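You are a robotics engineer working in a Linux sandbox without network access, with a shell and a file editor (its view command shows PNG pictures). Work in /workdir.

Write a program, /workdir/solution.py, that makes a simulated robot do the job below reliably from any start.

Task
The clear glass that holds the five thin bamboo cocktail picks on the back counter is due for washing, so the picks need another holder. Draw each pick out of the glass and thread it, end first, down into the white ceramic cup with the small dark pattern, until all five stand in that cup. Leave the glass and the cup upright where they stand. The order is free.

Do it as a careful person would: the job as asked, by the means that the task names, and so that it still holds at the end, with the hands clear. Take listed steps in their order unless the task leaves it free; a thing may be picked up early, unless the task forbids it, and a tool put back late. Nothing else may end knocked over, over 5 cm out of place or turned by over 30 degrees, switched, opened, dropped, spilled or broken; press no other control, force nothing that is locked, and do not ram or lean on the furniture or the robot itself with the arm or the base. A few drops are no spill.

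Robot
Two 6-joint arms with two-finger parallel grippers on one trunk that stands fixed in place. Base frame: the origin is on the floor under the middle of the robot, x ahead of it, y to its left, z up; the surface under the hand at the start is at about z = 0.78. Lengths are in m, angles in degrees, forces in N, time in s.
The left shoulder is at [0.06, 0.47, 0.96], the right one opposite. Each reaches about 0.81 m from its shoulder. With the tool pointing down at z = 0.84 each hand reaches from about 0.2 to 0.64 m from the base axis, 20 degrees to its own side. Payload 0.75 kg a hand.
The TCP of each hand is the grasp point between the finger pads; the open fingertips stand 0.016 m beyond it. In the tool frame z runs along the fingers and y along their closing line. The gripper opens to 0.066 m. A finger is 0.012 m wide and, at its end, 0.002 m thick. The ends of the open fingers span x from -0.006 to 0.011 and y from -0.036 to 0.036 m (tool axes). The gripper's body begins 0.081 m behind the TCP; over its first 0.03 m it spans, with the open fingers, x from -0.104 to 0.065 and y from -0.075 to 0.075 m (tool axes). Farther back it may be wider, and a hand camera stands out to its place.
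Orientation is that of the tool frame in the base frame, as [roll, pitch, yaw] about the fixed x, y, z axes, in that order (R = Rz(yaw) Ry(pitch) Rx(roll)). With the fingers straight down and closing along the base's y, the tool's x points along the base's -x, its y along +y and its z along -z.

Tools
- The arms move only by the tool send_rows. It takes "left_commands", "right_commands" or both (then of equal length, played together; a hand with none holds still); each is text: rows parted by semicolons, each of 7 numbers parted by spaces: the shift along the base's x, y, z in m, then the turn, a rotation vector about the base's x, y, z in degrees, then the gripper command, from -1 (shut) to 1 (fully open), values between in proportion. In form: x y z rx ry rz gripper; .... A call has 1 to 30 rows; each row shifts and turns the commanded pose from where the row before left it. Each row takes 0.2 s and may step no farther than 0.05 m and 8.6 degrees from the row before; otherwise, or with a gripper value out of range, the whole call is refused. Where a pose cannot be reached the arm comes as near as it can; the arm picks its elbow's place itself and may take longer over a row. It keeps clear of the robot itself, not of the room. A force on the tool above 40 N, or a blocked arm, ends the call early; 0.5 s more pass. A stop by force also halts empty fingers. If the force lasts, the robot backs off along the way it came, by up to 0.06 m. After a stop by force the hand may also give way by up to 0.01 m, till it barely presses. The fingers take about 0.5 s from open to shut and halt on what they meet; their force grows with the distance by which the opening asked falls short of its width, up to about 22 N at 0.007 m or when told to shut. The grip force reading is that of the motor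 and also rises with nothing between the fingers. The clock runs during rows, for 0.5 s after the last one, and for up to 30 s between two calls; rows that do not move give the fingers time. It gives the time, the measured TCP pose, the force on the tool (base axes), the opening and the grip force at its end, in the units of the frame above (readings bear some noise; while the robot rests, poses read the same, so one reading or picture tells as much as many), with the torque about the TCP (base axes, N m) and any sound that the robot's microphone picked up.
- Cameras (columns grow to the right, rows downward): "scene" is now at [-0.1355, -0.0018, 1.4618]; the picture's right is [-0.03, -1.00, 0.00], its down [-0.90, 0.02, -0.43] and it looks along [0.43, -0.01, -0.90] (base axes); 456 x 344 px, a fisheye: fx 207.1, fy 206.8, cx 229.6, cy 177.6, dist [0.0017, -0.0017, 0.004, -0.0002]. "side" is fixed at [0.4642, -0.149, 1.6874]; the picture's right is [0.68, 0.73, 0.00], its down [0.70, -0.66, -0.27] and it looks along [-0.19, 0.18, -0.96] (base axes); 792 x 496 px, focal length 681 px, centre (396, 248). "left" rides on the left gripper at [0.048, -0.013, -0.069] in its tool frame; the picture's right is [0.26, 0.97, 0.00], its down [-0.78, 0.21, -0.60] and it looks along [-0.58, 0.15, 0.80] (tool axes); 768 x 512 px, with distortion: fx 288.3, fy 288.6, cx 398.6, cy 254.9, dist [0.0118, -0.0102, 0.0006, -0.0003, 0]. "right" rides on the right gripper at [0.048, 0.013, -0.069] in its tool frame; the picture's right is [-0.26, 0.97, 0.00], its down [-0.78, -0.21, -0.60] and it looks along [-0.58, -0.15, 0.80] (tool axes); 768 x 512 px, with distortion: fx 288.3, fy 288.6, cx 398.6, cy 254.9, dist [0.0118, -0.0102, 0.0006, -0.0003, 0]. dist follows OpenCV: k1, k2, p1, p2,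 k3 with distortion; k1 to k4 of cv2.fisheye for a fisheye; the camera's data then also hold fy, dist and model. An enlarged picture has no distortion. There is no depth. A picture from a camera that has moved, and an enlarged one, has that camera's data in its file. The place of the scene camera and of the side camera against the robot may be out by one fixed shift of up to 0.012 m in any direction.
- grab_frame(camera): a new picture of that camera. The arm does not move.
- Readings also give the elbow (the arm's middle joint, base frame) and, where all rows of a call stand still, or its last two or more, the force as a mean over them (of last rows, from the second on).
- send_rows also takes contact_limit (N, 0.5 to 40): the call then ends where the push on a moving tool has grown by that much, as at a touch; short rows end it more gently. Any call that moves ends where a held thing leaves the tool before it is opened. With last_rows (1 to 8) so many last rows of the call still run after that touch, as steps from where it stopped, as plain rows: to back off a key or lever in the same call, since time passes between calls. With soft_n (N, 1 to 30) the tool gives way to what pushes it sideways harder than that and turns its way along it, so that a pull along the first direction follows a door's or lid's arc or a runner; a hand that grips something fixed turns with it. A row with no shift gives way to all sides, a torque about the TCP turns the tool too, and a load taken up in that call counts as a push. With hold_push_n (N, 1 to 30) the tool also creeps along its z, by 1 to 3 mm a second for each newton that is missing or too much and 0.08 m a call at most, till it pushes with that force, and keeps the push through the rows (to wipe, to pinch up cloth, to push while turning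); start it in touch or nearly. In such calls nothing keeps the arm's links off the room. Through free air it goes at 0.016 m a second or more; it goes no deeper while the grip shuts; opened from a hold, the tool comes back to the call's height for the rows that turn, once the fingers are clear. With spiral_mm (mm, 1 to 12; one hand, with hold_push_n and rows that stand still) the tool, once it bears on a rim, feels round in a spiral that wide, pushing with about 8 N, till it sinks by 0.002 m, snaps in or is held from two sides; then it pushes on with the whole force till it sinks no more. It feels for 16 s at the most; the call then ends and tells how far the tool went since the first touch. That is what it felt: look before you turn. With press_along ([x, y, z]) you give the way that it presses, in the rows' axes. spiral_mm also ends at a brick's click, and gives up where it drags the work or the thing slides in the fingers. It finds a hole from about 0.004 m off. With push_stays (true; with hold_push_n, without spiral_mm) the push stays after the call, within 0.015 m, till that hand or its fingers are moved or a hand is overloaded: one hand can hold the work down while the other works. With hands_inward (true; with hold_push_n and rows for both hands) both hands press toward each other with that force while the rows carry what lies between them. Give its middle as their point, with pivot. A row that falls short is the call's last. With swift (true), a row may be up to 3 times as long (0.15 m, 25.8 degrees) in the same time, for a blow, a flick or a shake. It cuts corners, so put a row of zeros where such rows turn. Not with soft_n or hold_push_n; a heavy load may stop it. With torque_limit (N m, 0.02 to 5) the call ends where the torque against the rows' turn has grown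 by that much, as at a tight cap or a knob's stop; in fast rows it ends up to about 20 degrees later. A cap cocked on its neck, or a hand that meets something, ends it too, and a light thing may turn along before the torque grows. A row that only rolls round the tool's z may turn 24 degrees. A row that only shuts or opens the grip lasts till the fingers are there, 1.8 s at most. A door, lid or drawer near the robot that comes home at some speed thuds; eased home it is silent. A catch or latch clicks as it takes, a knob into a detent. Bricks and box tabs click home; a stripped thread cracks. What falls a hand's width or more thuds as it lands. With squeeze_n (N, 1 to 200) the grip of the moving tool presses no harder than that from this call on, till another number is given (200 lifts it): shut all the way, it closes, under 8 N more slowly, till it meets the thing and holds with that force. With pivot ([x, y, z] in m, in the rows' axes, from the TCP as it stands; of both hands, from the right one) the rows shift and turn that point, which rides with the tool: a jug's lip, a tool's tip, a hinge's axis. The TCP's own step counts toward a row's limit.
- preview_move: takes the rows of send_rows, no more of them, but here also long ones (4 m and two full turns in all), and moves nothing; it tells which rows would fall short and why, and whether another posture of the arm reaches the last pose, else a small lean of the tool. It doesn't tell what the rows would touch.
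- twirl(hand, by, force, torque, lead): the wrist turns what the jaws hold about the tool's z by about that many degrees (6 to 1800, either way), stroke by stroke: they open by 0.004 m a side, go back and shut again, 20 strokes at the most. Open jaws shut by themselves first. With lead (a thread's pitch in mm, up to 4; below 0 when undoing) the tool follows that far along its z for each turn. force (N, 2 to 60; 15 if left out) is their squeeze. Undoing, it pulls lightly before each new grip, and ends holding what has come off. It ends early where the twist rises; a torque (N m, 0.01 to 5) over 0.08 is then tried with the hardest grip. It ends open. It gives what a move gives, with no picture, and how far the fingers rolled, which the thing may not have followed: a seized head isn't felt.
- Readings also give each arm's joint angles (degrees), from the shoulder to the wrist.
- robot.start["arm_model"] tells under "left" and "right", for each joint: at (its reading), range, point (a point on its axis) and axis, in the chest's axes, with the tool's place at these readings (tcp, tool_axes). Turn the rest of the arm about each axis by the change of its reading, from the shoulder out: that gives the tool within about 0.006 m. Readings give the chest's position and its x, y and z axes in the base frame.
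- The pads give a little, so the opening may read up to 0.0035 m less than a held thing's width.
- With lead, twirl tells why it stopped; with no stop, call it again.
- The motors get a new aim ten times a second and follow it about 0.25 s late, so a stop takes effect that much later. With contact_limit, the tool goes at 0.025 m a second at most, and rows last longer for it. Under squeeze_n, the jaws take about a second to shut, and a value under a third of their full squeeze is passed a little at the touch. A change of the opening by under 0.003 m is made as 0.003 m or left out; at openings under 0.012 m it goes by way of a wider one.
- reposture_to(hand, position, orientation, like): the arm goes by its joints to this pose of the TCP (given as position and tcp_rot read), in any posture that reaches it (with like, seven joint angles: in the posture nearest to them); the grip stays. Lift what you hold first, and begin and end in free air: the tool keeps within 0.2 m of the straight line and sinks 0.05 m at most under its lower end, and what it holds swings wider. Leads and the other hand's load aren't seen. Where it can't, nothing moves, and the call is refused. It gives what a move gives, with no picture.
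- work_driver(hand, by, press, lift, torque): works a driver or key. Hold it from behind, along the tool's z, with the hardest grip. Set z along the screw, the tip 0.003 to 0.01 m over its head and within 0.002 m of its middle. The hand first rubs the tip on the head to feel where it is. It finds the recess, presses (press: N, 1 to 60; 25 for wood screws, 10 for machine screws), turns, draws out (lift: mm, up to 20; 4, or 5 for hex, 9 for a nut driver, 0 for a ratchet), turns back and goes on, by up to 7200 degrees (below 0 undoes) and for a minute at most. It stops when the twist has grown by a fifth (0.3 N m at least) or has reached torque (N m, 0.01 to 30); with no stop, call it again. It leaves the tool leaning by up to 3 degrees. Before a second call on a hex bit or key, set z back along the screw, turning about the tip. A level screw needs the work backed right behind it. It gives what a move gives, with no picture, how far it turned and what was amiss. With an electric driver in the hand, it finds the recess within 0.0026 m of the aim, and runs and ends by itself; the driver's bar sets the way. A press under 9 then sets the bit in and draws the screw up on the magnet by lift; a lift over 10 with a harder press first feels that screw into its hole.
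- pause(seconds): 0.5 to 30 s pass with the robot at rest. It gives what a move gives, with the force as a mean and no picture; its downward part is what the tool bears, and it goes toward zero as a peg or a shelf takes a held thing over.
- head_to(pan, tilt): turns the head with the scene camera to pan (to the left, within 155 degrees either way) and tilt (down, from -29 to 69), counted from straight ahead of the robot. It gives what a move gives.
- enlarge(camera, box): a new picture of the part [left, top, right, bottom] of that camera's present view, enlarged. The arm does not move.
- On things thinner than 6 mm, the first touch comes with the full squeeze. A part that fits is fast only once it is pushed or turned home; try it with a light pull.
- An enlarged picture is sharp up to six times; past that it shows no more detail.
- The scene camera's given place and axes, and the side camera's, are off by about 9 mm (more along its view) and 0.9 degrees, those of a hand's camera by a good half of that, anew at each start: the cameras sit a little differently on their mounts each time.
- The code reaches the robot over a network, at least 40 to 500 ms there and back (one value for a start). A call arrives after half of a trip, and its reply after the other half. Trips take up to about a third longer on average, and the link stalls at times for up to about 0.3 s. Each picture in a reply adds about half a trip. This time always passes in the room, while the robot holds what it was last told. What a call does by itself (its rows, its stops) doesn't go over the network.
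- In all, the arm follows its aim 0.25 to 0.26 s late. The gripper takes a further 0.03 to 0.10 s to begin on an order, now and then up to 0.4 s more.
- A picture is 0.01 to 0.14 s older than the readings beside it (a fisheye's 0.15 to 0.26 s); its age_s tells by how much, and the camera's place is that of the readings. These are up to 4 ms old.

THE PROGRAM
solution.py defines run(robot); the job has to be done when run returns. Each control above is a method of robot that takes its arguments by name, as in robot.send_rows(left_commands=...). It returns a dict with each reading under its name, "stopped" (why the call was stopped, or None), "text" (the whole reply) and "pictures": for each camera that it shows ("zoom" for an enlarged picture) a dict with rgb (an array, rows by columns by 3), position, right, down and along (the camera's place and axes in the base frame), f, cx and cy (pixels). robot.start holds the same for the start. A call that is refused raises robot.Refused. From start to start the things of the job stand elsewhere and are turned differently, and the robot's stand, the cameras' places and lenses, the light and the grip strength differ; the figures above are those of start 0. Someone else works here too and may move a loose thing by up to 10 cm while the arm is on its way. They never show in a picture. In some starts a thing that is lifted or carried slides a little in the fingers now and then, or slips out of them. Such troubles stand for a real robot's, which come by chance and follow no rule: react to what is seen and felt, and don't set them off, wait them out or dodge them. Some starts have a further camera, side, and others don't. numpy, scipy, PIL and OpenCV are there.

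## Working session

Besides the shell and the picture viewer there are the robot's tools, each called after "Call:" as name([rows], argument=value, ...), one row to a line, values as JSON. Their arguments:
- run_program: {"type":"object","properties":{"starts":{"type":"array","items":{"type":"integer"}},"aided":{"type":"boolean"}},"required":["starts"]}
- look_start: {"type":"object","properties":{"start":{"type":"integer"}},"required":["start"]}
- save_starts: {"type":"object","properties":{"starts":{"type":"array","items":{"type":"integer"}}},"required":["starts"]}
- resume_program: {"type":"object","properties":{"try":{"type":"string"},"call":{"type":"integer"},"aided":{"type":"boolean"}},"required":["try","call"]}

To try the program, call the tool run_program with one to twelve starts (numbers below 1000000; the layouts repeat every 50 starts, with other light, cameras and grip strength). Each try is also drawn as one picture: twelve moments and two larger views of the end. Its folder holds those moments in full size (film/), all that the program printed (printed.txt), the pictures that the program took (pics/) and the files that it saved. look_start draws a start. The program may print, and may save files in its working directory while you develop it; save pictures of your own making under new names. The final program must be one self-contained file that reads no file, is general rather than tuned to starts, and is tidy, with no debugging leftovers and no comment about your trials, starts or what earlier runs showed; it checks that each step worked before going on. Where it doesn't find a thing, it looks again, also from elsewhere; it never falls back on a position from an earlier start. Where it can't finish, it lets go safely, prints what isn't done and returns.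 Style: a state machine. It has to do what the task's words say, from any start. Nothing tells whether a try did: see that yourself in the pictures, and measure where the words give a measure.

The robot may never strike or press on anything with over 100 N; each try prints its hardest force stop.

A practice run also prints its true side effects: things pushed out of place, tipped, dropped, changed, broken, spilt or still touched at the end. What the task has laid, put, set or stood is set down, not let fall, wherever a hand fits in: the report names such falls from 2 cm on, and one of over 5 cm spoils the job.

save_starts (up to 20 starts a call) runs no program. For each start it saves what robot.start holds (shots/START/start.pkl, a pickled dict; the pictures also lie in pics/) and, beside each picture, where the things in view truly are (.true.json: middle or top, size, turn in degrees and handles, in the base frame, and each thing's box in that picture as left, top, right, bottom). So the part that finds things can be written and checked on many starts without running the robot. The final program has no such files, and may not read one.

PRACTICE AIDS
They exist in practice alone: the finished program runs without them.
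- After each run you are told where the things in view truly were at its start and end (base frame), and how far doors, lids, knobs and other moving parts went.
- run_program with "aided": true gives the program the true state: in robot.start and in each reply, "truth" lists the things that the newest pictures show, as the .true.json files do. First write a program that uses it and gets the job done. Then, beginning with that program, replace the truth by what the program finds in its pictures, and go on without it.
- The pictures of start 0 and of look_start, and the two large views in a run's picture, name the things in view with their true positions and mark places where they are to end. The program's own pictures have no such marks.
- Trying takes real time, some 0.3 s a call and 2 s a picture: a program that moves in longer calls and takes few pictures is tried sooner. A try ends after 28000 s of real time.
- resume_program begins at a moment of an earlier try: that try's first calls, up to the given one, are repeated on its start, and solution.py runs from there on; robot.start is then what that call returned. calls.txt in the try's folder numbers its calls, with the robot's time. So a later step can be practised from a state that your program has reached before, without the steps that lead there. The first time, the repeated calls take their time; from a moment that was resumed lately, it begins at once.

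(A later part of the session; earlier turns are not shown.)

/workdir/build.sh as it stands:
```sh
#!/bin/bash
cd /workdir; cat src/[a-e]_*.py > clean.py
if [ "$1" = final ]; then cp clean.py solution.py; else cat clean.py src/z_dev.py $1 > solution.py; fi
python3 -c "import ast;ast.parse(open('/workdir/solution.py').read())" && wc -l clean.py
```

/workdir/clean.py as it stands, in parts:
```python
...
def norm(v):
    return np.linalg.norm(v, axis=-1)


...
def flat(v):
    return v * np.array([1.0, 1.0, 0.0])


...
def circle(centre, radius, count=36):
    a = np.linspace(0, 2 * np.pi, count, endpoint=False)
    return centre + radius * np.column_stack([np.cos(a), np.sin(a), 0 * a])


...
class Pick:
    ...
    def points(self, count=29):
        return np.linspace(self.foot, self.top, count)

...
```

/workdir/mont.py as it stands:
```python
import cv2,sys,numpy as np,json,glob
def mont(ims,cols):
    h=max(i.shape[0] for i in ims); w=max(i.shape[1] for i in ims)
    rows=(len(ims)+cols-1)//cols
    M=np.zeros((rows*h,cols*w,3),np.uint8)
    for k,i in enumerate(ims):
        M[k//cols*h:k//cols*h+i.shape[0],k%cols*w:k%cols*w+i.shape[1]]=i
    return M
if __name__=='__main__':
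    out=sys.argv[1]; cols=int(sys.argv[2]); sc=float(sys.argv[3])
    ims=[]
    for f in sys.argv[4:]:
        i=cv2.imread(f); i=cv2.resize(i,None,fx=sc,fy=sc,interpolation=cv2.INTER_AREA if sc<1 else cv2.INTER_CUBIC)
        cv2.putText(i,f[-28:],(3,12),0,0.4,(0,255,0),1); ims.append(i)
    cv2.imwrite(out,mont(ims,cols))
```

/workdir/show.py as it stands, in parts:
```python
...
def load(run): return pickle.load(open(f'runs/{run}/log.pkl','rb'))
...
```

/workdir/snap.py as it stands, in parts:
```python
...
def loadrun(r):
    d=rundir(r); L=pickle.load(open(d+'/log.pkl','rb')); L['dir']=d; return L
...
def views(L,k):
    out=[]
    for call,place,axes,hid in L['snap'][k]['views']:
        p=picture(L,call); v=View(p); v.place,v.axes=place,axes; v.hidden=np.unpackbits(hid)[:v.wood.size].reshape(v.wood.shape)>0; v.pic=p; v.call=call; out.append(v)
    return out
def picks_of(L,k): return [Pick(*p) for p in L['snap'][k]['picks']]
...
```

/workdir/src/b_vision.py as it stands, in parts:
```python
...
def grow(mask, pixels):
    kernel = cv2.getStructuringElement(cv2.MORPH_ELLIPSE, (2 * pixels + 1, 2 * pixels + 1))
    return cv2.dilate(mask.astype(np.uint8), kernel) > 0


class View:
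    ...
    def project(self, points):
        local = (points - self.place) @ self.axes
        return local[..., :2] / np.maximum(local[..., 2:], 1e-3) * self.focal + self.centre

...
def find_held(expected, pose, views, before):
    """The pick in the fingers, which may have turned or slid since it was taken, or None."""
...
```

```bash
cd /workdir && cat src/e_job.py src/z_dev.py src/z_drop.py; cat snap.py after.py dig.py
```

```text
# ---------------------------------------------------------------- the job

class Job:
    """A state machine: each state is a method that gives the next state, or None at the end."""

    HEAD_BOX = [165, 105, 295, 235]
    SAFE_Z = 1.03

    def __init__(self, robot):
        self.robot = robot
        self.arms = [Arm(robot, hand) for hand in ("left", "right")]
        self.arm = self.counter = self.head_camera = self.cup = self.glass = None
        self.views, self.picks = [], []
        self.target = self.grasp = self.held = self.goal = None
        self.placed = self.rounds = self.doubts = self.tries = 0
        self.trouble = None

    def run(self):
        state = self.set_up
        while state:
            try:
                state = state()
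            except self.robot.Refused as refusal:
                state = self.finish if self.trouble else self.give_up
                self.trouble = "the robot refused a call (%s)" % refusal

    # Helpers

    def head_view(self):
        view = View(self.robot.enlarge(camera="scene", box=self.HEAD_BOX)["pictures"]["zoom"])
        if self.head_camera:
            view.place, view.axes = self.head_camera
        return view

    def hand_picture(self, arm):
        return View(self.robot.grab_frame(camera=arm.hand)["pictures"][arm.hand])

    def locate(self, arm, view, reaches):
        """Finds the hand's true pose from its view of the counter; false if the pattern won't fit."""
        arm.set_camera(view)
        found = self.counter.locate(view, reaches) > (0.2 if reaches is WIDE else 0.12)
        if found:
            arm.learn_from(view)
        else:
            arm.set_camera(view)
        return found

    def hand_view(self, arm):
        view = self.hand_picture(arm)
        self.locate(arm, view, NARROW)
        return view

    def look_around(self, arm):
        """Takes pictures of the glass and of the cup, from other sides after each doubt."""
        lean, yaw = ((0, 0), (-8, 25), (8, -25))[self.doubts % 3]
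        for thing, more in ((self.glass, 20), (self.cup, 10)):
            arm.move(arm.looking_at(flat(MIDDLE if thing is None else thing) + 0.86 * UP, lean + more, yaw))
            yield self.hand_picture(arm)
        self.park(arm)

    def rise(self, arm):
        """Backs the hand out along its fingers and lifts it, if it is low."""
        place, axes = arm.pose
        if place[2] < self.SAFE_Z - 0.03:
            out = place - 0.05 * axes[:, 2]
            above = flat(out) + max(out[2], self.SAFE_Z) * UP
            arm.move(arm.within_reach(out, axes, out), arm.within_reach(above, axes, above), step=0.02)

    def park(self, arm):
        self.rise(arm)
        arm.opening = 0.066
        arm.move(arm.pose_at(np.array([0.32, 0.36 * np.sign(arm.shoulder[1]), 1.1]), 12))

    def in_cup(self, pick):
        return pick.stands and norm(flat(pick.at_height(RIM_Z - 0.015) - self.cup)) < CUP_RADIUS

    def others(self, pick):
        return [other for other in self.picks if other is not pick]

    def let_go(self):
        self.arm.grip(RELEASE_OPENING)
        self.held = None

    def see_target(self):
        """Refines the target with a close view; false if it is not where it was."""
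        view = self.hand_view(self.arm)
        far = [v for v in self.views if norm(flat(v.place - view.place)) > 0.09]
        others = self.others(self.target)
        if self.target.stands:
            self.target = fit_pick(self.target, others, [view] + far)
        else:
            self.target, view = fit_fallen(self.target, [view, view] + far, self.cup), view.for_fallen()
        self.picks = others + [self.target]
        return confirms(view, self.target, self.cup)

    def see_held(self):
        """Measures the held pick and the cup anew; false if the fingers are empty."""
        views = [self.hand_view(self.arm), self.head_view()]
        self.follow_cup(views[1])
        pick = find_held(self.held.carried_by(self.arm.pose), self.arm.pose, views, self.views[-1])
        if pick is not None:
            self.held = pick.seen_from(self.arm.pose)
        return pick is not None or self.arm.width > 0.001

    def follow_cup(self, head):
        """Notes where the cup now stands, with the picks in it, unless it is hidden."""
        cup = find_cup(head)
        if cup is not None:
            self.picks = [Pick(p.foot + cup - self.cup, p.axis, p.wide) if self.in_cup(p) else p for p in self.picks]
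            self.cup = cup

    def follow_glass(self):
        """Notes where the clear glass stands, from the picks that lean on its rim."""
        centres = [pick.at_height(RIM_Z) - 0.03 * unit(flat(pick.axis))
                   for pick in self.picks if pick.stands and not self.in_cup(pick)]
        if centres:
            centre = np.median(centres, 0)
            if self.glass is None or (norm(centres - centre) < 0.015).sum() > 1:
                self.glass = centre

    # States

    def set_up(self):
        """Clears the head's view, then finds how the cameras truly sit."""
        self.robot.head_to(pan=0, tilt=50)
        for arm in self.arms:
            self.park(arm)
        head = self.head_view()
        self.counter, self.cup = Counter(head), find_cup(head)
        located = {}
        for arm in self.arms:
            views = [View(self.robot.start["pictures"][arm.hand])]
            for view in self.look_around(arm):
                views.append(view)
                arm.camera = find_mount(views, arm.width, *arm.camera), arm.camera[1]
                if self.locate(arm, view, WIDE):
                    located[view] = arm
            arm.forget()
        if len(set(located.values())) < 2 and self.doubts < 2:
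            self.doubts += 1
            return self.set_up
        if not located:
            self.trouble = "the hands' cameras could not be matched with the head's, so no pick was moved"
            return self.give_up
        self.counter.level(head, list(located))
        for view, arm in located.items():
            arm.learn_from(view)
        self.head_camera, self.views, self.doubts = (head.place, head.axes), list(located), 0
        return self.recognise

    def survey(self):
        """Looks at the vessels with both hands, the one that has just worked first."""
        self.views = []
        for arm in sorted(self.arms, key=lambda arm: arm is not self.arm):
            self.rise(arm)
            arm.opening = 0.066
            self.views += [view for view in self.look_around(arm) if self.locate(arm, view, WIDE)]
        return self.recognise

    def recognise(self):
        """Finds the cup and all picks, and decides what is left to do."""
        self.views.append(self.head_view())
        cup = next((cup for cup in map(find_cup, self.views[::-1]) if cup is not None), None)
        self.cup = self.cup if cup is None else cup
        self.picks = [] if cup is None else find_picks(self.views, cup)
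        self.follow_glass()
        done = sum(map(self.in_cup, self.picks))
        if cup is not None and self.glass is not None and min(done, self.placed) + len(self.picks) - done < PICKS:
            self.picks += filter(None, [find_fallen(self.views, cup, self.glass, self.picks)])
        done = sum(map(self.in_cup, self.picks))
        self.rounds += 1
        if 0 < done == len(self.picks) and (max if self.doubts > 1 else min)(done, self.placed) >= PICKS:
            return self.finish
        if self.rounds > 25 or self.doubts > 5:
            self.trouble = "only %d of the %d picks are seen to stand in the cup" % (done, PICKS)
            return self.give_up
        return self.choose

    def choose(self):
        """Chooses the arm and the pick that allow the freest grasp, or looks again if there is none."""
        left = [pick for pick in self.picks if not self.in_cup(pick) and self.glass is not None]
        ends = [(end, self.others(pick)) for pick in left for end in pick.either_way()]
        plans = [(plan_grasp(arm, end, others, self.cup, self.glass), arm, end, others)
                 for end, others in ends for arm in self.arms]
        plans = [plan for plan in plans if plan[0][0] < 80]
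        if not plans:
            self.doubts += 1
            return self.survey
        (_, *self.grasp), self.arm, self.target, others = min(plans, key=lambda plan: plan[0][0])
        self.picks = others + [self.target]
        return self.approach

    def approach(self):
        """Lines the fingers up above the pick, then slides them down on either side of it."""
        arm = self.arm
        place, axes = grasp_pose(self.target, *self.grasp)
        gap = max(0.04, (TRAVEL_Z + 0.01 - place[2]) / -axes[2, 2])
        above = flat(place - gap * axes[:, 2]) + self.SAFE_Z * UP
        arm.opening = GRASP_OPENING
        arm.move(arm.within_reach(above, axes, above))
        if self.line_up(gap, [0.007, 0.005, 0.015]) and self.line_up(0.0, [0.0045, 0.003, 0.006]):
            return self.draw
        self.doubts += 1
        return self.survey

    def line_up(self, gap, tolerance):
        """Moves and looks until the hand is this far behind its grasp; false if that fails."""
        for _ in range(4):
            place, axes = grasp_pose(self.target, *self.grasp)
            path = [(place - back * axes[:, 2], axes) for back in (gap + 0.02, gap)]
            if not (self.arm.move(*path, step=0.012) and self.see_target()):
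                return False
            place, axes = grasp_pose(self.target, *self.grasp)
            miss = norm(((place - self.arm.pose[0]) @ axes - gap * UP) / tolerance)
            if miss < 1:
                break
        return miss < 2

    def draw(self):
        """Pinches the pick and draws it out."""
        arm = self.arm
        arm.squeeze = FIRM if on_counter(self.target) else GENTLE
        arm.grip(0.0)
        held = self.target.seen_from(arm.pose)
        self.held = Pick(held.foot * [1, 0, 1], held.axis * [1, 0, 1], [1, 0, 0] if arm.width < 0.005 else [0, 1, 0])
        self.picks = self.others(self.target)
        self.tries = 0
        arm.move(*drawing_path(arm, self.held.carried_by(arm.pose)), step=0.02)
        arm.squeeze = FIRM
        return self.carry

    def carry(self):
        """Brings the pick's foot above the cup, until the pictures show it there."""
        arm = self.arm
        for _ in range(4):
            self.goal = plan_threading(arm, self.held, self.picks, self.cup, self.glass)
            arm.move(threading_path(arm, self.held, self.goal)[0], step=0.025)
            cup, foot = self.cup, self.held.foot
            if not self.see_held():
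                self.let_go()
                self.doubts += 1
                return self.survey
            if norm(self.cup - cup) < 0.01 and norm(self.held.foot - foot) < 0.015:
                break
        return self.thread

    def thread(self):
        """Lowers the pick to the cup's bottom, and lets it go only if it got there."""
        arm = self.arm
        self.goal = plan_threading(arm, self.held, self.picks, self.cup, self.glass)
        path = threading_path(arm, self.held, self.goal)
        arrived = arm.move(*path[:-1], step=0.018) and arm.move(path[-1], step=0.008)
        self.follow_cup(self.head_view())
        pick = self.held.carried_by(arm.pose)
        self.tries += 1
        if self.in_cup(pick) and (pick.foot[2] < FLOOR_Z + 0.016 if arrived else self.tries > 2 and pick.foot[2] < 0.83):
            self.let_go()
            self.placed, self.doubts = self.placed + 1, 0
            return self.survey
        arm.move(*[pose for pose in path[::-1] if pose[0][2] > arm.pose[0][2]] or path[:1], step=0.02)
        if self.tries > 5:
            self.trouble = "a pick would not go into the cup; %d of the %d are in it" % (self.placed, PICKS)
            return self.give_up
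        return self.carry

    def give_up(self):
        """Stands a held pick back in the glass and takes the hands away."""
        if self.held:
            goal = plan_threading(self.arm, self.held, self.picks, self.glass, self.cup)
            self.arm.move(*threading_path(self.arm, self.held, goal), step=0.015)
            self.let_go()
        for arm in self.arms:
            self.park(arm)
        return self.finish

    def finish(self):
        if self.trouble:
            print("Not done: %s." % self.trouble)
        else:
            print("All %d picks stand in the cup." % PICKS)


def run(robot):
    Job(robot).run()


# ======================= development wrapper (not part of the solution)
import pickle, traceback, time as _time
TXT = []; REC = []; SNAP = []
np.set_printoptions(precision=1, suppress=True, linewidth=200)
def say(*a): TXT.append(' '.join(str(x) for x in a))
def _pk(p): return 'top%s tilt %.0f az %.0f' % (np.round(p.top * 1000).astype(int), np.degrees(np.arccos(p.axis[2])), np.degrees(np.arctan2(p.axis[1], p.axis[0])))
class Spy:
    def __init__(s, robot): s.r = robot; s.start = robot.start; s.Refused = robot.Refused; s.n = 0; s.t = 0; s.truth = None
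    def __getattr__(s, name):
        def call(**kw):
            o = getattr(s.r, name)(**kw); s.n += 1; s.t = o.get('time', s.t); s.last = o
            if o.get('truth'): s.truth = o['truth']
            rec = dict(o); rec['pictures'] = {k: {a: b for a, b in v.items() if a != 'rgb'} for k, v in (o.get('pictures') or {}).items()}
            REC.append((name, kw, rec))
            if o.get('stopped'): say('  STOPPED', s.n, o['stopped'])
            return o
        return call
def _wrap(cls, name, after):
    f = getattr(cls, name)
    def g(self, *a, **k):
        r = f(self, *a, **k); after(self, r, *a, **k); return r
    g.__name__ = name; setattr(cls, name, g)
def _wrapf(name, after):
    f = globals()[name]
    def g(*a, **k):
        r = f(*a, **k); after(r, *a, **k); return r
    globals()[name] = g
def _mv(s, r, *path, **k):
    d = difference(s.pose, path[-1]); say('   #%d t%.0f' % (s.robot.n, s.robot.t), s.hand, 'move', r, np.round(path[-1][0], 3).tolist(), 'lean %.0f' % np.degrees(np.arccos(-path[-1][1][2, 2])), 'err', d[:3] * 1000, np.degrees(d[3:]), 'sag', np.degrees(s.sag), 'w', s.width)
_wrap(Arm, 'move', _mv)
_wrap(Arm, 'grip', lambda s, r, w: say('   #%d grip' % s.robot.n, w, '->', s.width, s.robot.last[s.hand + '_finger_force']))
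_q = []
_wrap(Counter, 'locate', lambda s, r, v, reach: _q.append(round(float(r), 2)))
def _loc(s, r, arm, view, *a):
    e = arm.error(arm.angles); say('   #%d locate' % s.robot.n, arm.hand, r, list(_q), 'off', e[:3] * 1000, 'twist', np.degrees(e[3:]), 'innov', _inn[-1] if r else ''); _q.clear()
_inn = []
_learn0 = Arm.learn_from
def _learn(s, view):
    reading, angles = view.posture; axes = view.axes @ s.camera[1].T
    d = difference((view.place - axes @ s.camera[0], axes), reading) - s.error(angles); _inn.append('%.1f/%.1f' % (1000 * norm(d[:3]), np.degrees(norm(d[3:])))); _learn0(s, view)
Arm.learn_from = _learn
_wrap(Job, 'locate', _loc)
def _pic(s, r, *a): r.call = s.robot.n
_wrap(Job, 'hand_picture', _pic); _wrap(Job, 'head_view', _pic)
def _snap(tag, views, picks, cup, extra=None):
    SNAP.append(dict(tag=tag, views=[(v.call, v.place.copy(), v.axes.copy(), np.packbits(v.hidden)) for v in views], picks=[(p.foot, p.axis, p.wide) for p in picks], cup=cup, extra=extra))
def _rec(s, r):
    _snap('survey', s.views, s.picks, s.cup, s.robot.truth)
    say('  cup', None if s.cup is None else s.cup * 1000, 'glass', None if s.glass is None else s.glass * 1000, 'snap', len(SNAP) - 1)
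    for p in s.picks: say('    ', 'CUP ' if s.in_cup(p) else 'out ', _pk(p))
    if s.robot.truth: say('   truth', [(t['name'][:5], np.round(np.array(t['centre']) * 1000).astype(int).tolist(), t.get('tilt')) for t in s.robot.truth if t['name'] in ('bamboo pick', 'water glass', 'patterned cup')])
_wrap(Job, 'recognise', _rec)
def _cho(s, r):
    if r.__name__ != 'approach': return
    pl, ax = grasp_pose(s.target, *s.grasp)
    say('  chose', s.arm.hand, _pk(s.target), 'depth', s.grasp[1], 'inhand %.0f' % np.degrees(np.arccos(-ax[:, 2] @ s.target.axis)), 'misalign %.0f' % np.degrees(np.arccos(abs(ax[:, 1] @ s.target.thin))),
        'yaw %.0f' % np.degrees(np.arccos(ax[:, 1] @ np.cross(UP, s.arm.heading(pl)))), 'clear %.1f' % (1000 * clearance(pl[None], ax[None], obstacles(s.others(s.target), s.cup, s.glass), GRASP_OPENING)[0]))
_wrap(Job, 'choose', _cho)
def _see(s, r): say('   target', r, _pk(s.target), 'miss', difference(grasp_pose(s.target, *s.grasp), s.arm.pose)[:3] @ s.arm.pose[1] * 1000)
_wrap(Job, 'see_target', _see)
def _sup(r, view, pick, cup):
    v = Witness(view, cup).ask(pick.points()[None, 14:-1]); _snap('target', [view], [pick], cup); say('   support', (v > .5).sum(), (v < -.5).sum(), 'snap', len(SNAP) - 1)
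_wrapf('confirms', _sup)
def _held(r, exp, pose, views, before):
    _snap('held', views + [before], [exp] + ([r] if r else []), None, pose); say('   held', None if r is None else (r.foot - exp.foot) @ pose[1] * 1000, None if r is None else (r.top - exp.top) @ pose[1] * 1000, 'snap', len(SNAP) - 1)
_wrapf('find_held', _held)
_wrapf('find_cup', lambda r, v: say('   find_cup', None if r is None else r[:2] * 1000))
_wrapf('find_mount', lambda r, *a: say('   mount', r * 1000))
def _thr(r, arm, held, others, cup, glass):
    p = held.carried_by(r); say('   goal', _pk(p), 'foot', (p.foot - cup)[:2] * 1000, 'lean %.0f' % np.degrees(np.arccos(-r[1][2, 2])), 'clear %.1f' % (1000 * clearance(r[0][None], r[1][None], obstacles(others, cup, glass), RELEASE_OPENING)[0]))
_wrapf('plan_threading', _thr)
def _let(s):
    if s.held is not None: p = s.held.carried_by(s.arm.pose); say('   release', _pk(p), 'foot', (p.foot - flat(s.cup)) * 1000)
    _let0(s)
_let0 = Job.let_go; Job.let_go = _let
def _run(s):
    state = s.set_up; seq = []
    while state:
        t = _time.process_time(); say(state.__name__.upper()); seq.append(state.__name__[:3]); state = state(); say('   cpu %.1f' % (_time.process_time() - t))
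    print('t=%.0f' % s.robot.t, 'calls', s.robot.n, ' '.join(seq).replace('cho app dra car thr sur rec', '*'))
Job.run = _run
def run(robot):
    try: Job(Spy(robot)).run()
    except Exception: say(traceback.format_exc()); print(traceback.format_exc()[-600:])
    finally:
        open('log.txt', 'w').write('\n'.join(TXT) + '\n')
        st = dict(robot.start); st['pictures'] = {k: v for k, v in st['pictures'].items() if k in ('left', 'right')}
        pickle.dump(dict(rec=REC, snap=SNAP, start=st), open('log.pkl', 'wb'))
_wrapf('find_fallen', lambda r, *a: say('   fallen', None if r is None else (r.foot * 1000, r.top * 1000)))
# deliberate drop of one pick on its way, to practise the recovery
_carry0 = Job.carry; _dropped = []
def _carry1(s):
    if s.placed == DROP_AT and not _dropped:
        _dropped.append(1); arm = s.arm; rng = np.random.default_rng(int(abs(s.robot.start['left_position'][0] * 1e4 + s.cup[1] * 1e4)))
        place, axes = arm.pose; foot = s.held.carried_by(arm.pose).foot
        a, b = s.glass, s.cup; side = np.cross(UP, unit(b - a)); side *= np.sign(side[0]) if rng.random() < 0.8 else 1
        to = a + (b - a) * rng.uniform(0.4, 0.6) + side * rng.uniform(0.0, 0.05)
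        p = place + flat(to - foot); arm.move(arm.within_reach(p, axes, flat(to) + TRAVEL_Z * UP)); arm.grip(0.03); arm.grip(0.0); say('  DROPPED at', to * 1000)
    return _carry0(s)
_carry1.__name__ = 'carry'; Job.carry = _carry1
DROP_AT = 3
import sys,pickle,glob,json
exec(open('/workdir/clean.py').read())
from mont import mont
np.set_printoptions(precision=1,suppress=True,linewidth=200)
def rundir(r): return sorted(glob.glob('/workdir/runs/*%s'%r))[-1]
def loadrun(r):
    d=rundir(r); L=pickle.load(open(d+'/log.pkl','rb')); L['dir']=d; return L
def picture(L,call):
    name,kw,rec=L['rec'][call-1]; k=list(rec['pictures'])[0]; p=dict(rec['pictures'][k])
    if 'files' not in L:
        fs=sorted((f for f in glob.glob(L['dir']+'/pics/*.png') if '/000_' not in f),key=lambda f:int(f.split('/')[-1].split('_')[0])); L['files']=dict(zip([i+1 for i,r in enumerate(L['rec']) if r[2]['pictures']],fs))
    f=[L['files'][call]]
    p['rgb']=cv2.imread(f[0])[:,:,::-1].copy(); return p
def views(L,k):
    out=[]
    for call,place,axes,hid in L['snap'][k]['views']:
        p=picture(L,call); v=View(p); v.place,v.axes=place,axes; v.hidden=np.unpackbits(hid)[:v.wood.size].reshape(v.wood.shape)>0; v.pic=p; v.call=call; out.append(v)
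    return out
def picks_of(L,k): return [Pick(*p) for p in L['snap'][k]['picks']]
COL=[(0,255,0),(255,100,0),(255,0,255),(255,255,0),(0,0,255),(255,255,255),(0,255,255)]*3
def draw(v,picks,cup=None,size=(380,380),zoom=None,text='',focus=None):
    pic=v.pic; K=np.vstack([np.column_stack([np.diag(v.focal),v.centre]),UP])
    im=(cv2.undistort(pic['rgb'],K,np.array(pic['dist'],float)) if 'dist' in pic else pic['rgb'])[:,:,::-1].copy()
    im[v.hidden]=im[v.hidden]*0.7+np.array([40,0,0])
    pts=np.vstack([p.points(3) for p in picks]+([circle(cup,0.041,8)] if cup is not None else [])) if focus is None else focus
    q=np.clip(v.project(pts),0,[im.shape[1],im.shape[0]]); lo,hi=q.min(0)-15,q.max(0)+15; z=zoom or min(size[0]/(hi[0]-lo[0]),size[1]/(hi[1]-lo[1]),4); c=(lo+hi)/2
    M=np.array([[z,0,size[0]/2-z*c[0]],[0,z,size[1]/2-z*c[1]]]); im=cv2.warpAffine(im,M,size,flags=cv2.INTER_CUBIC)
    T=lambda X:(np.clip(v.project(X)*z+M[:,2],-4000,4000)*16).astype(np.int32)
    for p,col in zip(picks,COL): cv2.polylines(im,[cv2.convexHull(T(p.corners()))],True,col,1,cv2.LINE_AA,4)
    if cup is not None: cv2.polylines(im,[T(circle(cup,0.0385))],True,(0,0,255),1,cv2.LINE_AA,4)
    cv2.putText(im,text,(3,14),0,0.45,(0,255,0),1); return im
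if __name__=='__main__':
    L=loadrun(sys.argv[1]); ims=[]
    for k in map(int,sys.argv[3:]):
        for v in views(L,k): ims.append(draw(v,picks_of(L,k),L['snap'][k]['cup'],(310,310),text='%d %s #%d'%(k,L['snap'][k]['tag'],v.call)))
    cv2.imwrite('/workdir/v/a.png',mont(ims,int(sys.argv[2])))
# log after a marker, compact: python3 after.py RUN MARK [maxlines]
import sys,re,glob
d=sorted(glob.glob('runs/*'+sys.argv[1]))[-1]; T=open(d+'/log.txt').read().split('\n'); i=[k for k,l in enumerate(T) if re.search(sys.argv[2],l)][int(sys.argv[4]) if len(sys.argv)>4 else 0]; n=0; insurvey=False
for l in T[i:]:
    if l[:1].isupper(): insurvey=l.startswith('SURVEY')
    if re.search('cpu|find_cup|support|CUP |^[A-Z]',l) or insurvey and 'False' not in l and 'STOP' not in l: continue
    l=re.sub(r'sag \[.*?\]|twist \[.*?\]|off \[.*?\]','',l); l=re.sub(r'\s+',' ',l)
    if 'truth' in l: l=' truth '+' '.join('%s%s/%s'%(t[0][0],t[1],t[2]) for t in eval(l[6:]) if t[0]!='bambo' or (t[2] or 0)>36)
    print(l[:170]); n+=1
    if n>=int(sys.argv[3]): break
# compact digest of runs: python3 dig.py 009 [v]
import sys,re,glob,pickle,numpy as np
def truth(T,name): return [t for t in T if t['name']==name]
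for d in sorted(glob.glob('runs/%s*'%sys.argv[1]),key=lambda d:(d[:8],int(d.split('start')[-1].split('_')[0]))):
    try: txt=open(d+'/log.txt').read(); L=pickle.load(open(d+'/log.pkl','rb'))
    except Exception as e: print(d,'no log'); continue
    f=lambda s:np.array(s.split(),float)
    fits=[(m[0]=='True',max(map(float,m[1].split(','))),m[2]) for m in re.findall(r'locate \w+ (\w+) \[(.*?)\].*innov ?(.*)',txt)]
    inn=[float(x[2].split('/')[0]) for x in fits[4:] if x[0]]
    held=[np.linalg.norm(f(x)) for x in re.findall(r'held \[(.*?)\]',txt)]
    rel=[f(x) for x in re.findall(r'release .*foot \[(.*?)\]',txt)]
    S=[s['extra'] for s in L['snap'] if s['tag']=='survey' and s['extra']]
    line='%s unloc %d/%d innov<%.1f looks %d bad %d held %s relz %s r<%.0f'%(d[5:],sum(not x[0] for x in fits),len(fits),max(inn or [0]),txt.count('   target'),txt.count('target False'),','.join('%.0f'%h for h in held),','.join('%.0f'%(r[2]-788) for r in rel),max([np.hypot(*r[:2]) for r in rel] or [0]))
    if S:
        T0=L['start']['truth']; T1=S[-1]; allT=[T0]+[r[2]['truth'] for r in L['rec'] if r[2].get('truth')]
        mv=[]
        for n in('water glass','patterned cup'):
            c=[np.array(truth(T,n)[0]['centre']) for T in allT if truth(T,n)]; mv.append(np.linalg.norm(c[-1]-c[0])*1000)
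        g=np.array([truth(T,'water glass')[0]['centre'] for T in allT if truth(T,'water glass')][-1]); gt=[t.get('tilt',0) for T in S for t in truth(T,'bamboo pick') if np.hypot(*(np.array(t['centre'])-g)[:2])<0.04]
        line+=' | moved g%.0f c%.0f gtilt<%.0f tilts %s'%(*mv,max(gt or [0]),sorted(int(t.get('tilt',0)) for t in truth(T1,'bamboo pick')))
    line+=' n=%s'%''.join(str(len(s['picks'])) for s in L['snap'] if s['tag']=='survey')
    ev=re.findall(r'STOPPED.*',txt)+['%d moveFalse'%txt.count('move False')]*(txt.count('move False')>0)+['CRASH']*('Traceback' in txt)
    print(line,*[e[:70] for e in ev[:4]])
```

```bash
cd /workdir && python3 snap.py 015_start25 3 11 16 && python3 after.py 015_start25 'inhand 37' 70
```

```text
 chose left top[474 -44 927] tilt 6 az -93 depth 0.014 inhand 37 misalign 20 yaw 9 clear 9.2
 #68 t124 left move True [0.46, -0.025, 1.03] lean 32 err [-6.8 -4.8 -7.7] [ 0.3 0.6 -0.7] w 0.0182
 #69 t127 left move True [0.46, -0.025, 0.956] lean 32 err [-2.2 0.7 -4.9] [ 0.1 0.4 -0.4] w 0.0182
 #70 locate left True [0.36] innov 0.2/0.2
 target True top[474 -44 927] tilt 7 az -95 miss [-3.8 2.3 40.9]
 #71 t129 left move True [0.476, -0.043, 0.919] lean 32 err [-0.7 0.5 -2.5] [ 0.1 -0.1 -0.1] w 0.0182
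 #72 locate left True [0.28] innov 0.4/0.0
 target True top[475 -44 927] tilt 7 az -95 miss [-1.9 0.6 -1.4]
 #73 grip 0.0 -> 0.0027 7.3
 #74 t134 left move True [0.468, -0.027, 1.076] lean 39 err [-0.1 -2.6 -6.3] [ 0.5 0.3 -0. ] w 0.0027
 goal top[497 73 932] tilt 6 az -100 foot [ -2.6 -14.8] lean 35 clear 15.8
 #75 t136 left move True [0.498, 0.068, 1.076] lean 35 err [ 0.3 0. -0.2] [ 0.2 -0. -0.2] w 0.0019
 #76 locate left True [0.47] innov 1.0/0.1
 held [-10.3 0. -20.9] [-15.2 0. -17. ] snap 11
 goal top[478 87 932] tilt 6 az -150 foot [-13. -7.5] lean 46 clear 7.2
 #78 t141 left move True [0.478, 0.087, 1.053] lean 46 err [-0.9 -1.1 7.8] [-0.8 -2. -0.5] w 0.0019
 #79 locate left True [0.56] innov 0.7/0.2
 held [-0. 0. -0.] [-0. 0. -0.] snap 12
 goal top[478 87 932] tilt 6 az -150 foot [-13. -7.5] lean 46 clear 7.1
 #81 t146 left move True [0.481, 0.089, 0.915] lean 46 err [ 0.8 -0.8 2.4] [ 0.1 -1.1 -0.2] w 0.0019
 #82 t147 left move True [0.482, 0.09, 0.9] lean 46 err [ 3.3 -1.2 17.2] [-0.1 -2.7 -0.7] w 0.0023
 #84 t151 left move True [0.478, 0.087, 1.053] lean 46 err [ -0.2 -1.3 -10.9] [ 0.3 1.1 -0.1] w 0.0019
 goal top[478 87 932] tilt 6 az -150 foot [-13. -7.5] lean 46 clear 7.1
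 #85 t152 left move True [0.478, 0.087, 1.053] lean 46 err [-1.2 -1.8 -3.2] [-0.2 0.6 -0.3] w 0.0019
 #86 locate left True [0.54] innov 0.9/0.1
 held [ 1.2 -0. -1. ] [-0.4 -0. 0.4] snap 13
 goal top[478 87 932] tilt 6 az -150 foot [-13. -7.5] lean 47 clear 7.1
 #88 t156 left move True [0.48, 0.089, 0.915] lean 47 err [-0.6 0.8 2.1] [ 0.3 -0.4 0. ] w 0.0019
 #89 t158 left move True [0.482, 0.09, 0.9] lean 47 err [ 3.6 -0.4 16.8] [-0.2 -1.5 -0.6] w 0.0023
 #91 t162 left move True [0.478, 0.087, 1.053] lean 47 err [ -0.1 -2.7 -13.8] [ 0.1 1.3 -0.2] w 0.0019
 goal top[478 87 932] tilt 6 az -150 foot [-13. -7.5] lean 47 clear 7.1
 #92 t163 left move True [0.478, 0.087, 1.053] lean 47 err [ 0.3 -1.6 -9. ] [ 0.2 1. -0.1] w 0.0019
 #93 locate left True [0.55] innov 0.7/0.1
 held [ 8.4 -0. -2.4] [ 0.8 -0. 4.8] snap 14
 goal top[504 72 932] tilt 6 az -90 foot [ 0. -15.] lean 39 clear 6.4
 #95 t171 left move True [0.504, 0.073, 0.919] lean 39 err [-0.9 0.6 2.2] [-0.1 1.4 -1.6] w 0.0019
 #96 t172 left move True [0.504, 0.075, 0.904] lean 39 err [-1.7 -7.3 13.8] [-1.8 0.6 -0.8] w 0.0019
 #98 t176 left move True [0.504, 0.07, 1.057] lean 39 err [ 2.1 0.9 -5. ] [ 0.9 0.6 -0.3] w 0.0019
 goal top[501 71 932] tilt 6 az -90 foot [ 0. -15.] lean 39 clear 6.4
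 #99 t177 left move True [0.501, 0.069, 1.057] lean 39 err [ 1.9 0.7 -9.9] [0.8 1. 0.2] w 0.0019
 #100 locate left True [0.23] innov 1.7/0.2
 held [-0. 0. -0.] [-0. 0. -0.] snap 15
 goal top[504 72 932] tilt 6 az -90 foot [ 0. -15.] lean 39 clear 6.3
 #102 t182 left move True [0.504, 0.073, 0.919] lean 39 err [-2.8 5.6 1.6] [ 0.5 -0.1 -0.2] w 0.0019
 #103 t184 left move True [0.504, 0.075, 0.904] lean 39 err [-2.3 -2.4 12.4] [-1. -0.5 -0.1] w 0.0019
 #105 t188 left move True [0.504, 0.07, 1.057] lean 39 err [ 5.4 -2.2 -3.3] [0.1 0. 0.2] w 0.0019
 goal top[503 71 932] tilt 6 az -90 foot [ 0. -15.] lean 39 clear 6.4
 #106 t189 left move True [0.503, 0.069, 1.057] lean 39 err [ 2.3 -0.4 -7.3] [0.4 0.5 0. ] w 0.0019
 #107 locate left True [0.23] innov 0.9/0.1
 held [-11.4 0. -20.1] [-18.5 0. -12.4] snap 16
 goal top[497 73 932] tilt 6 az -100 foot [ -2.6 -14.8] lean 44 clear 3.2
 #109 t192 left move True [0.495, 0.075, 1.035] lean 44 err [ 1.5 -0.3 2.3] [ 0.2 -0.4 0.4] w 0.0019
 #110 locate left True [0.13] innov 0.3/0.0
 held [-0.1 -0. -0. ] [-0.1 -0. -0. ] snap 17
 goal top[499 73 932] tilt 6 az -100 foot [ -2.6 -14.8] lean 44 clear 3.2
 #112 t196 left move False [0.499, 0.076, 0.897] lean 44 err [-6.2 -3.9 17. ] [-1.3 -0.5 0. ] w 0.0023
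 release top[492 68 964] tilt 5 az -109 foot [ -6.9 -22.4 824.8]
 #114 grip 0.014 -> 0.0141 0.1
 cup [502.5 103.7 885. ] glass [472.8 -9.2 885. ] snap 18
 out top[508 0 927] tilt 7 az 14
 out top[501 -30 927] tilt 7 az -35
 truth p[491, 99, 832]/0
 chose left top[508 0 927] tilt 7 az 14 depth 0.014 inhand 37 misalign 40 yaw 22 clear 9.2
 #127 t224 left move True [0.488, 0.011, 1.03] lean 32 err [-7.6 -1.2 -8.5] [-0. 0.1 -0.2] w 0.0182
 #128 t226 left move True [0.488, 0.011, 0.956] lean 32 err [-2.3 0.6 -7.2] [ 0.5 0.1 -0.7] w 0.0182
 #129 locate left True [0.32] innov 1.1/0.0
 target True top[506 0 927] tilt 6 az 21 miss [-5.1 -0.1 38.5]
 #130 t228 left move True [0.506, -0.002, 0.919] lean 32 err [-2. 2.2 -5.5] [ 0.5 0.4 -0.1] w 0.0182
 #131 locate left True [0.25] innov 0.4/0.0
 target True top[507 0 927] tilt 7 az 18 miss [-5.6 -1.2 -2.5]
```

View /workdir/v/a.png

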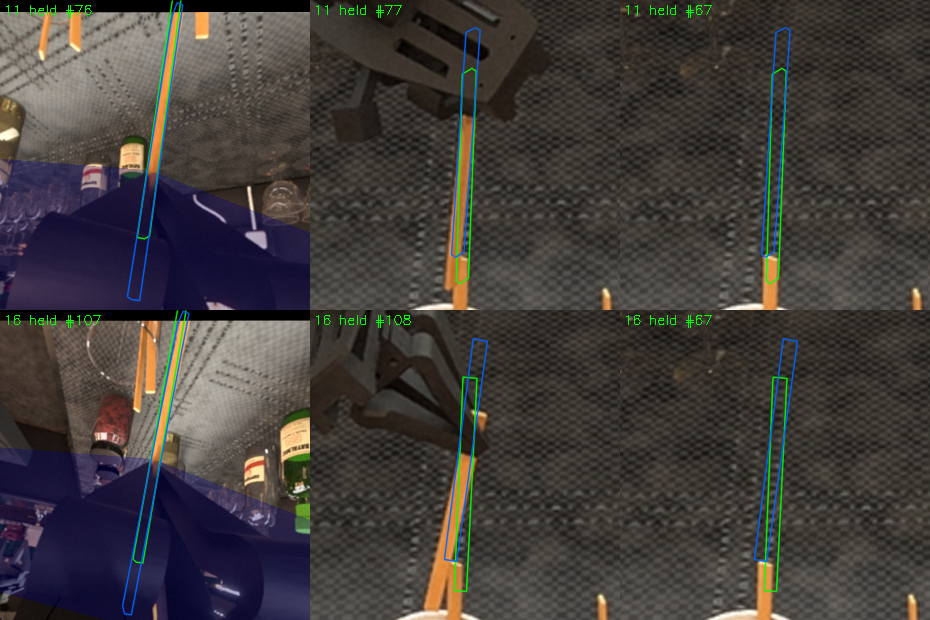

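```bash
cd /workdir && cat t15.py; ls runs; python3 - <<'E'
import pickle,glob
L=pickle.load(open(glob.glob('runs/015_start25*')[0]+'/log.pkl','rb'))
for i in (75,76):
    n,k,r=L['rec'][i]; print(n,[t for t in r.get('truth',[]) if 'pick' in t['name']])
E
```

```text
import sys,time
from snap import *
for run in sys.argv[1:]:
    L=loadrun(run); first=True
    for k,s in enumerate(L['snap']):
        if s['tag']=='survey': first=True
        if s['tag']=='held' and first:
            first=False; V=views(L,k); exp=picks_of(L,k)[0]; pose=s['extra']; out=[]
            pad=pose[0]+pose[1]@PAD
            for sw,sl in((0,0),(0,.012),(0,-.012),(0,.025),(10,0),(-10,0),(-25,0),(10,.012)):
                Rm=turn(np.radians(sw)*pose[1][:,1]); e=Pick(pad+Rm@(exp.foot+sl*exp.axis-pad),Rm@exp.axis,Rm@exp.wide)
                r=find_held(e,pose,V[:2],V[2]); out.append('None' if r is None else '%2.0f/%+3.0f'%(1000*norm(flat(r.foot-exp.foot)),1000*(r.foot-exp.foot)[2]))
            print(run,'%2d sin %.2f'%(k,abs(unit(exp.foot-V[1].place)@pose[1][:,1])),*out)
003_start0
004_start0
004_start1
005_start0
005_start1
005_start7
005_start8
006_start0
006_start23
007_start1
007_start10
007_start15
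007_start2
007_start21
007_start23
007_start25
007_start3
007_start4
007_start5
008_start2
008_start21
009_start1
009_start2
009_start21
009_start3
010_start0
010_start10
010_start4
010_start5
010_start6
010_start7
010_start8
010_start9
011_start11
011_start12
011_start13
011_start14
011_start15
011_start16
011_start17
011_start18
011_start19
011_start20
011_start22
011_start23
012_start23
013_start23
014_start14
014_start18
014_start23
014_start24
014_start25
014_start26
015_start14
015_start18
015_start23
015_start24
015_start25
015_start26
grab_frame [{'name': 'bamboo pick', 'centre': [0.471, 0.115, 0.856], 'size': [0.007, 0.003, 0.14], 'yaw': 144.0, 'tilt': 12, 'foot_top_z': [0.787, 0.926]}, {'name': 'bamboo pick', 'centre': [0.517, 0.09, 0.856], 'size': [0.007, 0.003, 0.14], 'yaw': 65.0, 'tilt': 13, 'foot_top_z': [0.787, 0.924]}, {'name': 'bamboo pick', 'centre': [0.485, -0.007, 0.858], 'size': [0.007, 0.003, 0.14], 'yaw': 13.0, 'tilt': 7, 'foot_top_z': [0.788, 0.928]}, {'name': 'bamboo pick', 'centre': [0.48, -0.029, 0.858], 'size': [0.007, 0.003, 0.14], 'yaw': -38.0, 'tilt': 7, 'foot_top_z': [0.788, 0.928]}, {'name': 'bamboo pick', 'centre': [0.482, 0.072, 1.015], 'size': [0.007, 0.003, 0.14], 'yaw': -38.0, 'tilt': 10, 'foot_top_z': [0.945, 1.084]}]
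enlarge [{'name': 'bamboo pick', 'centre': [0.471, 0.115, 0.856], 'size': [0.007, 0.003, 0.14], 'yaw': 144.0, 'tilt': 12, 'foot_top_z': [0.787, 0.926]}, {'name': 'bamboo pick', 'centre': [0.517, 0.09, 0.856], 'size': [0.007, 0.003, 0.14], 'yaw': 65.0, 'tilt': 13, 'foot_top_z': [0.787, 0.924]}, {'name': 'bamboo pick', 'centre': [0.485, -0.007, 0.858], 'size': [0.007, 0.003, 0.14], 'yaw': 13.0, 'tilt': 7, 'foot_top_z': [0.788, 0.928]}, {'name': 'bamboo pick', 'centre': [0.48, -0.029, 0.858], 'size': [0.007, 0.003, 0.14], 'yaw': -38.0, 'tilt': 7, 'foot_top_z': [0.788, 0.928]}, {'name': 'bamboo pick', 'centre': [0.482, 0.073, 1.015], 'size': [0.007, 0.003, 0.14], 'yaw': -39.0, 'tilt': 10, 'foot_top_z': [0.945, 1.084]}]
```

```bash
cd /workdir && cat > t25.py <<'E'
# held snaps vs truth: foot height errors of expected, of the logged result and of the present code
import sys
from snap import *
from multiprocessing import Pool
def one(run):
    L=loadrun(run); out=[]; first=True
    for k,s in enumerate(L['snap']):
        if s['tag']=='survey': first=True
        if s['tag']!='held': continue
        f,first=first,False
        V=views(L,k); P=picks_of(L,k); pose=s['extra']; exp=P[0]
        T=[t for c in (V[0].call,V[1].call) for t in L['rec'][c-1][2].get('truth',[]) if t['name']=='bamboo pick' and t['foot_top_z'][1]>1.0]
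        for v in V[:1]: v.hidden[:3]=v.hidden[-3:]=True; v.hidden[:,:3]=v.hidden[:,-3:]=True
        r=find_held(exp,pose,V[:2],V[2])
        z=T[0]['foot_top_z'][0] if T else np.nan
        e=lambda p:'  None' if p is None else '%+4.0f/%2.0f'%(1000*(p.foot[2]-z) if T else 1000*(p.foot[2]-exp.foot[2]),1000*norm(flat(p.foot-exp.foot)))
        out.append((run,k,f,bool(T),e(exp),e(P[1] if len(P)>1 else None),e(r)))
    return out
if __name__=='__main__':
    runs=[d.split('/')[-1] for p in sys.argv[1:] for d in sorted(glob.glob('runs/%s*'%p))]
    n=0
    for o in Pool(4).map(one,runs):
        for x in o:
            n+=1
            if 'None' in x[5]+x[6] or max(abs(int(y.split('/')[0])) for y in x[4:])>5 or max(abs(int(y.split('/')[1])) for y in x[4:])>9: print(*x)
    print(n)
E
nproc; ./build.sh; time python3 t25.py 009 010 011 014 015
```

```text
2
1123 clean.py
009_start21 8 True True   -2/ 0   -3/11   -0/ 6
009_start21 13 True True   +1/ 0  -12/21   +1/ 2
009_start21 14 False True  -13/ 0   -9/14   -5/19
009_start21 19 True True   +1/ 0   -1/10   -2/ 4
009_start21 24 True True   -1/ 0   -8/13   -0/ 0
009_start21 25 False True   -9/ 0   -6/ 3   -6/ 5
009_start3 16 True True   -3/ 0   -6/ 7   -3/ 0
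010_start0 22 True True   +8/ 0   +0/ 6   +0/ 6
011_start17 11 True False   +0/ 0   +3/18   +3/18
011_start18 16 True False   +0/ 0   -3/15   -3/15
011_start19 4 True False   +0/ 0   -3/14   -1/12
011_start23 21 True False   +0/ 0  +10/ 9  +10/ 9
014_start14 8 True True   +6/ 0   +4/ 6   +4/ 6
014_start14 12 True True  +28/ 0   +1/16   +1/16
014_start14 17 True False   +0/ 0   None   None
014_start18 17 True False   +0/ 0   None   None
014_start23 4 True True   +5/ 0   +7/ 4   +7/ 4
014_start23 16 True False   +0/ 0   None   None
014_start24 15 True False   +0/ 0  -37/10  -37/10
014_start24 16 False False   +0/ 0   None   None
014_start25 15 True False   +0/ 0   None   None
014_start26 15 True False   +0/ 0   None   None
015_start14 3 True True   -0/ 0   -2/20   -5/19
015_start14 12 True True   +3/ 0   +2/20   +2/20
015_start14 17 True False   +0/ 0   None   None
015_start18 7 True True   +3/ 0   +3/16   +3/16
015_start18 16 True False   +0/ 0   None   None
015_start23 11 True True   +6/ 0   +6/ 2   +6/ 2
015_start23 16 True False   +0/ 0  -24/23  -24/23
015_start23 17 False False   +0/ 0   None   None
015_start24 19 True False   +0/ 0   None   None
015_start24 34 True False   +0/ 0   None   None
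015_start25 11 True True   +1/ 0  +24/ 4  +24/ 4
015_start25 12 False True  +24/ 0  +24/ 0  +24/ 0
015_start25 13 False True  +24/ 0  +24/ 2  +24/ 2
015_start25 14 False True  +23/ 0  +19/ 8  +19/ 8
015_start25 15 False True  +20/ 0  +20/ 0  +20/ 0
015_start25 16 False True  +17/ 0  +40/ 4  +40/ 4
015_start25 17 False True  +41/ 0  +41/ 0  +41/ 0
015_start25 22 True False   +0/ 0  -33/ 5  -33/ 5
015_start25 23 False False   +0/ 0   None   None
015_start26 5 True True   +5/ 0   +4/11   +4/11
015_start26 17 True False   +0/ 0   None   None
195
real	0m9.518s
user	0m17.216s
sys	0m0.850s
```

```bash
cd /workdir && cat > t26.py <<'E'
import sys
from snap import *
L=loadrun(sys.argv[1]); k=int(sys.argv[2]); V=views(L,k); P=picks_of(L,k); pose=L['snap'][k]['extra']
ims=[]
for v,unk in zip(V[:2],(V[0].hidden,grow(V[2].wood>0,3))):
    im=np.zeros(v.wood.shape+(3,),np.uint8); im[grow(v.wood>0,1)]=(0,120,200); im[v.wood>0]=(0,180,255); im[unk]=im[unk]//2+np.array([90,0,0],np.uint8)
    q=v.project(P[0].points(8)); c=np.clip(q[1],60,np.array(im.shape[1::-1])-60); z=4
    M=np.array([[z,0,300-z*c[0]],[0,z,300-z*c[1]]]); im=cv2.warpAffine(im,M,(600,600),flags=cv2.INTER_NEAREST,borderValue=(60,60,60))
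    for p,col in zip(P,((0,255,0),(255,255,255))):
        for x in v.project(p.points(15))*z+M[:,2]: cv2.circle(im,tuple(int(a) for a in x),2,col,-1)
    ims.append(im)
cv2.imwrite('v/a.png',np.hstack(ims))
E
python3 t26.py 015_start25 11
```

```text
(no output)
```

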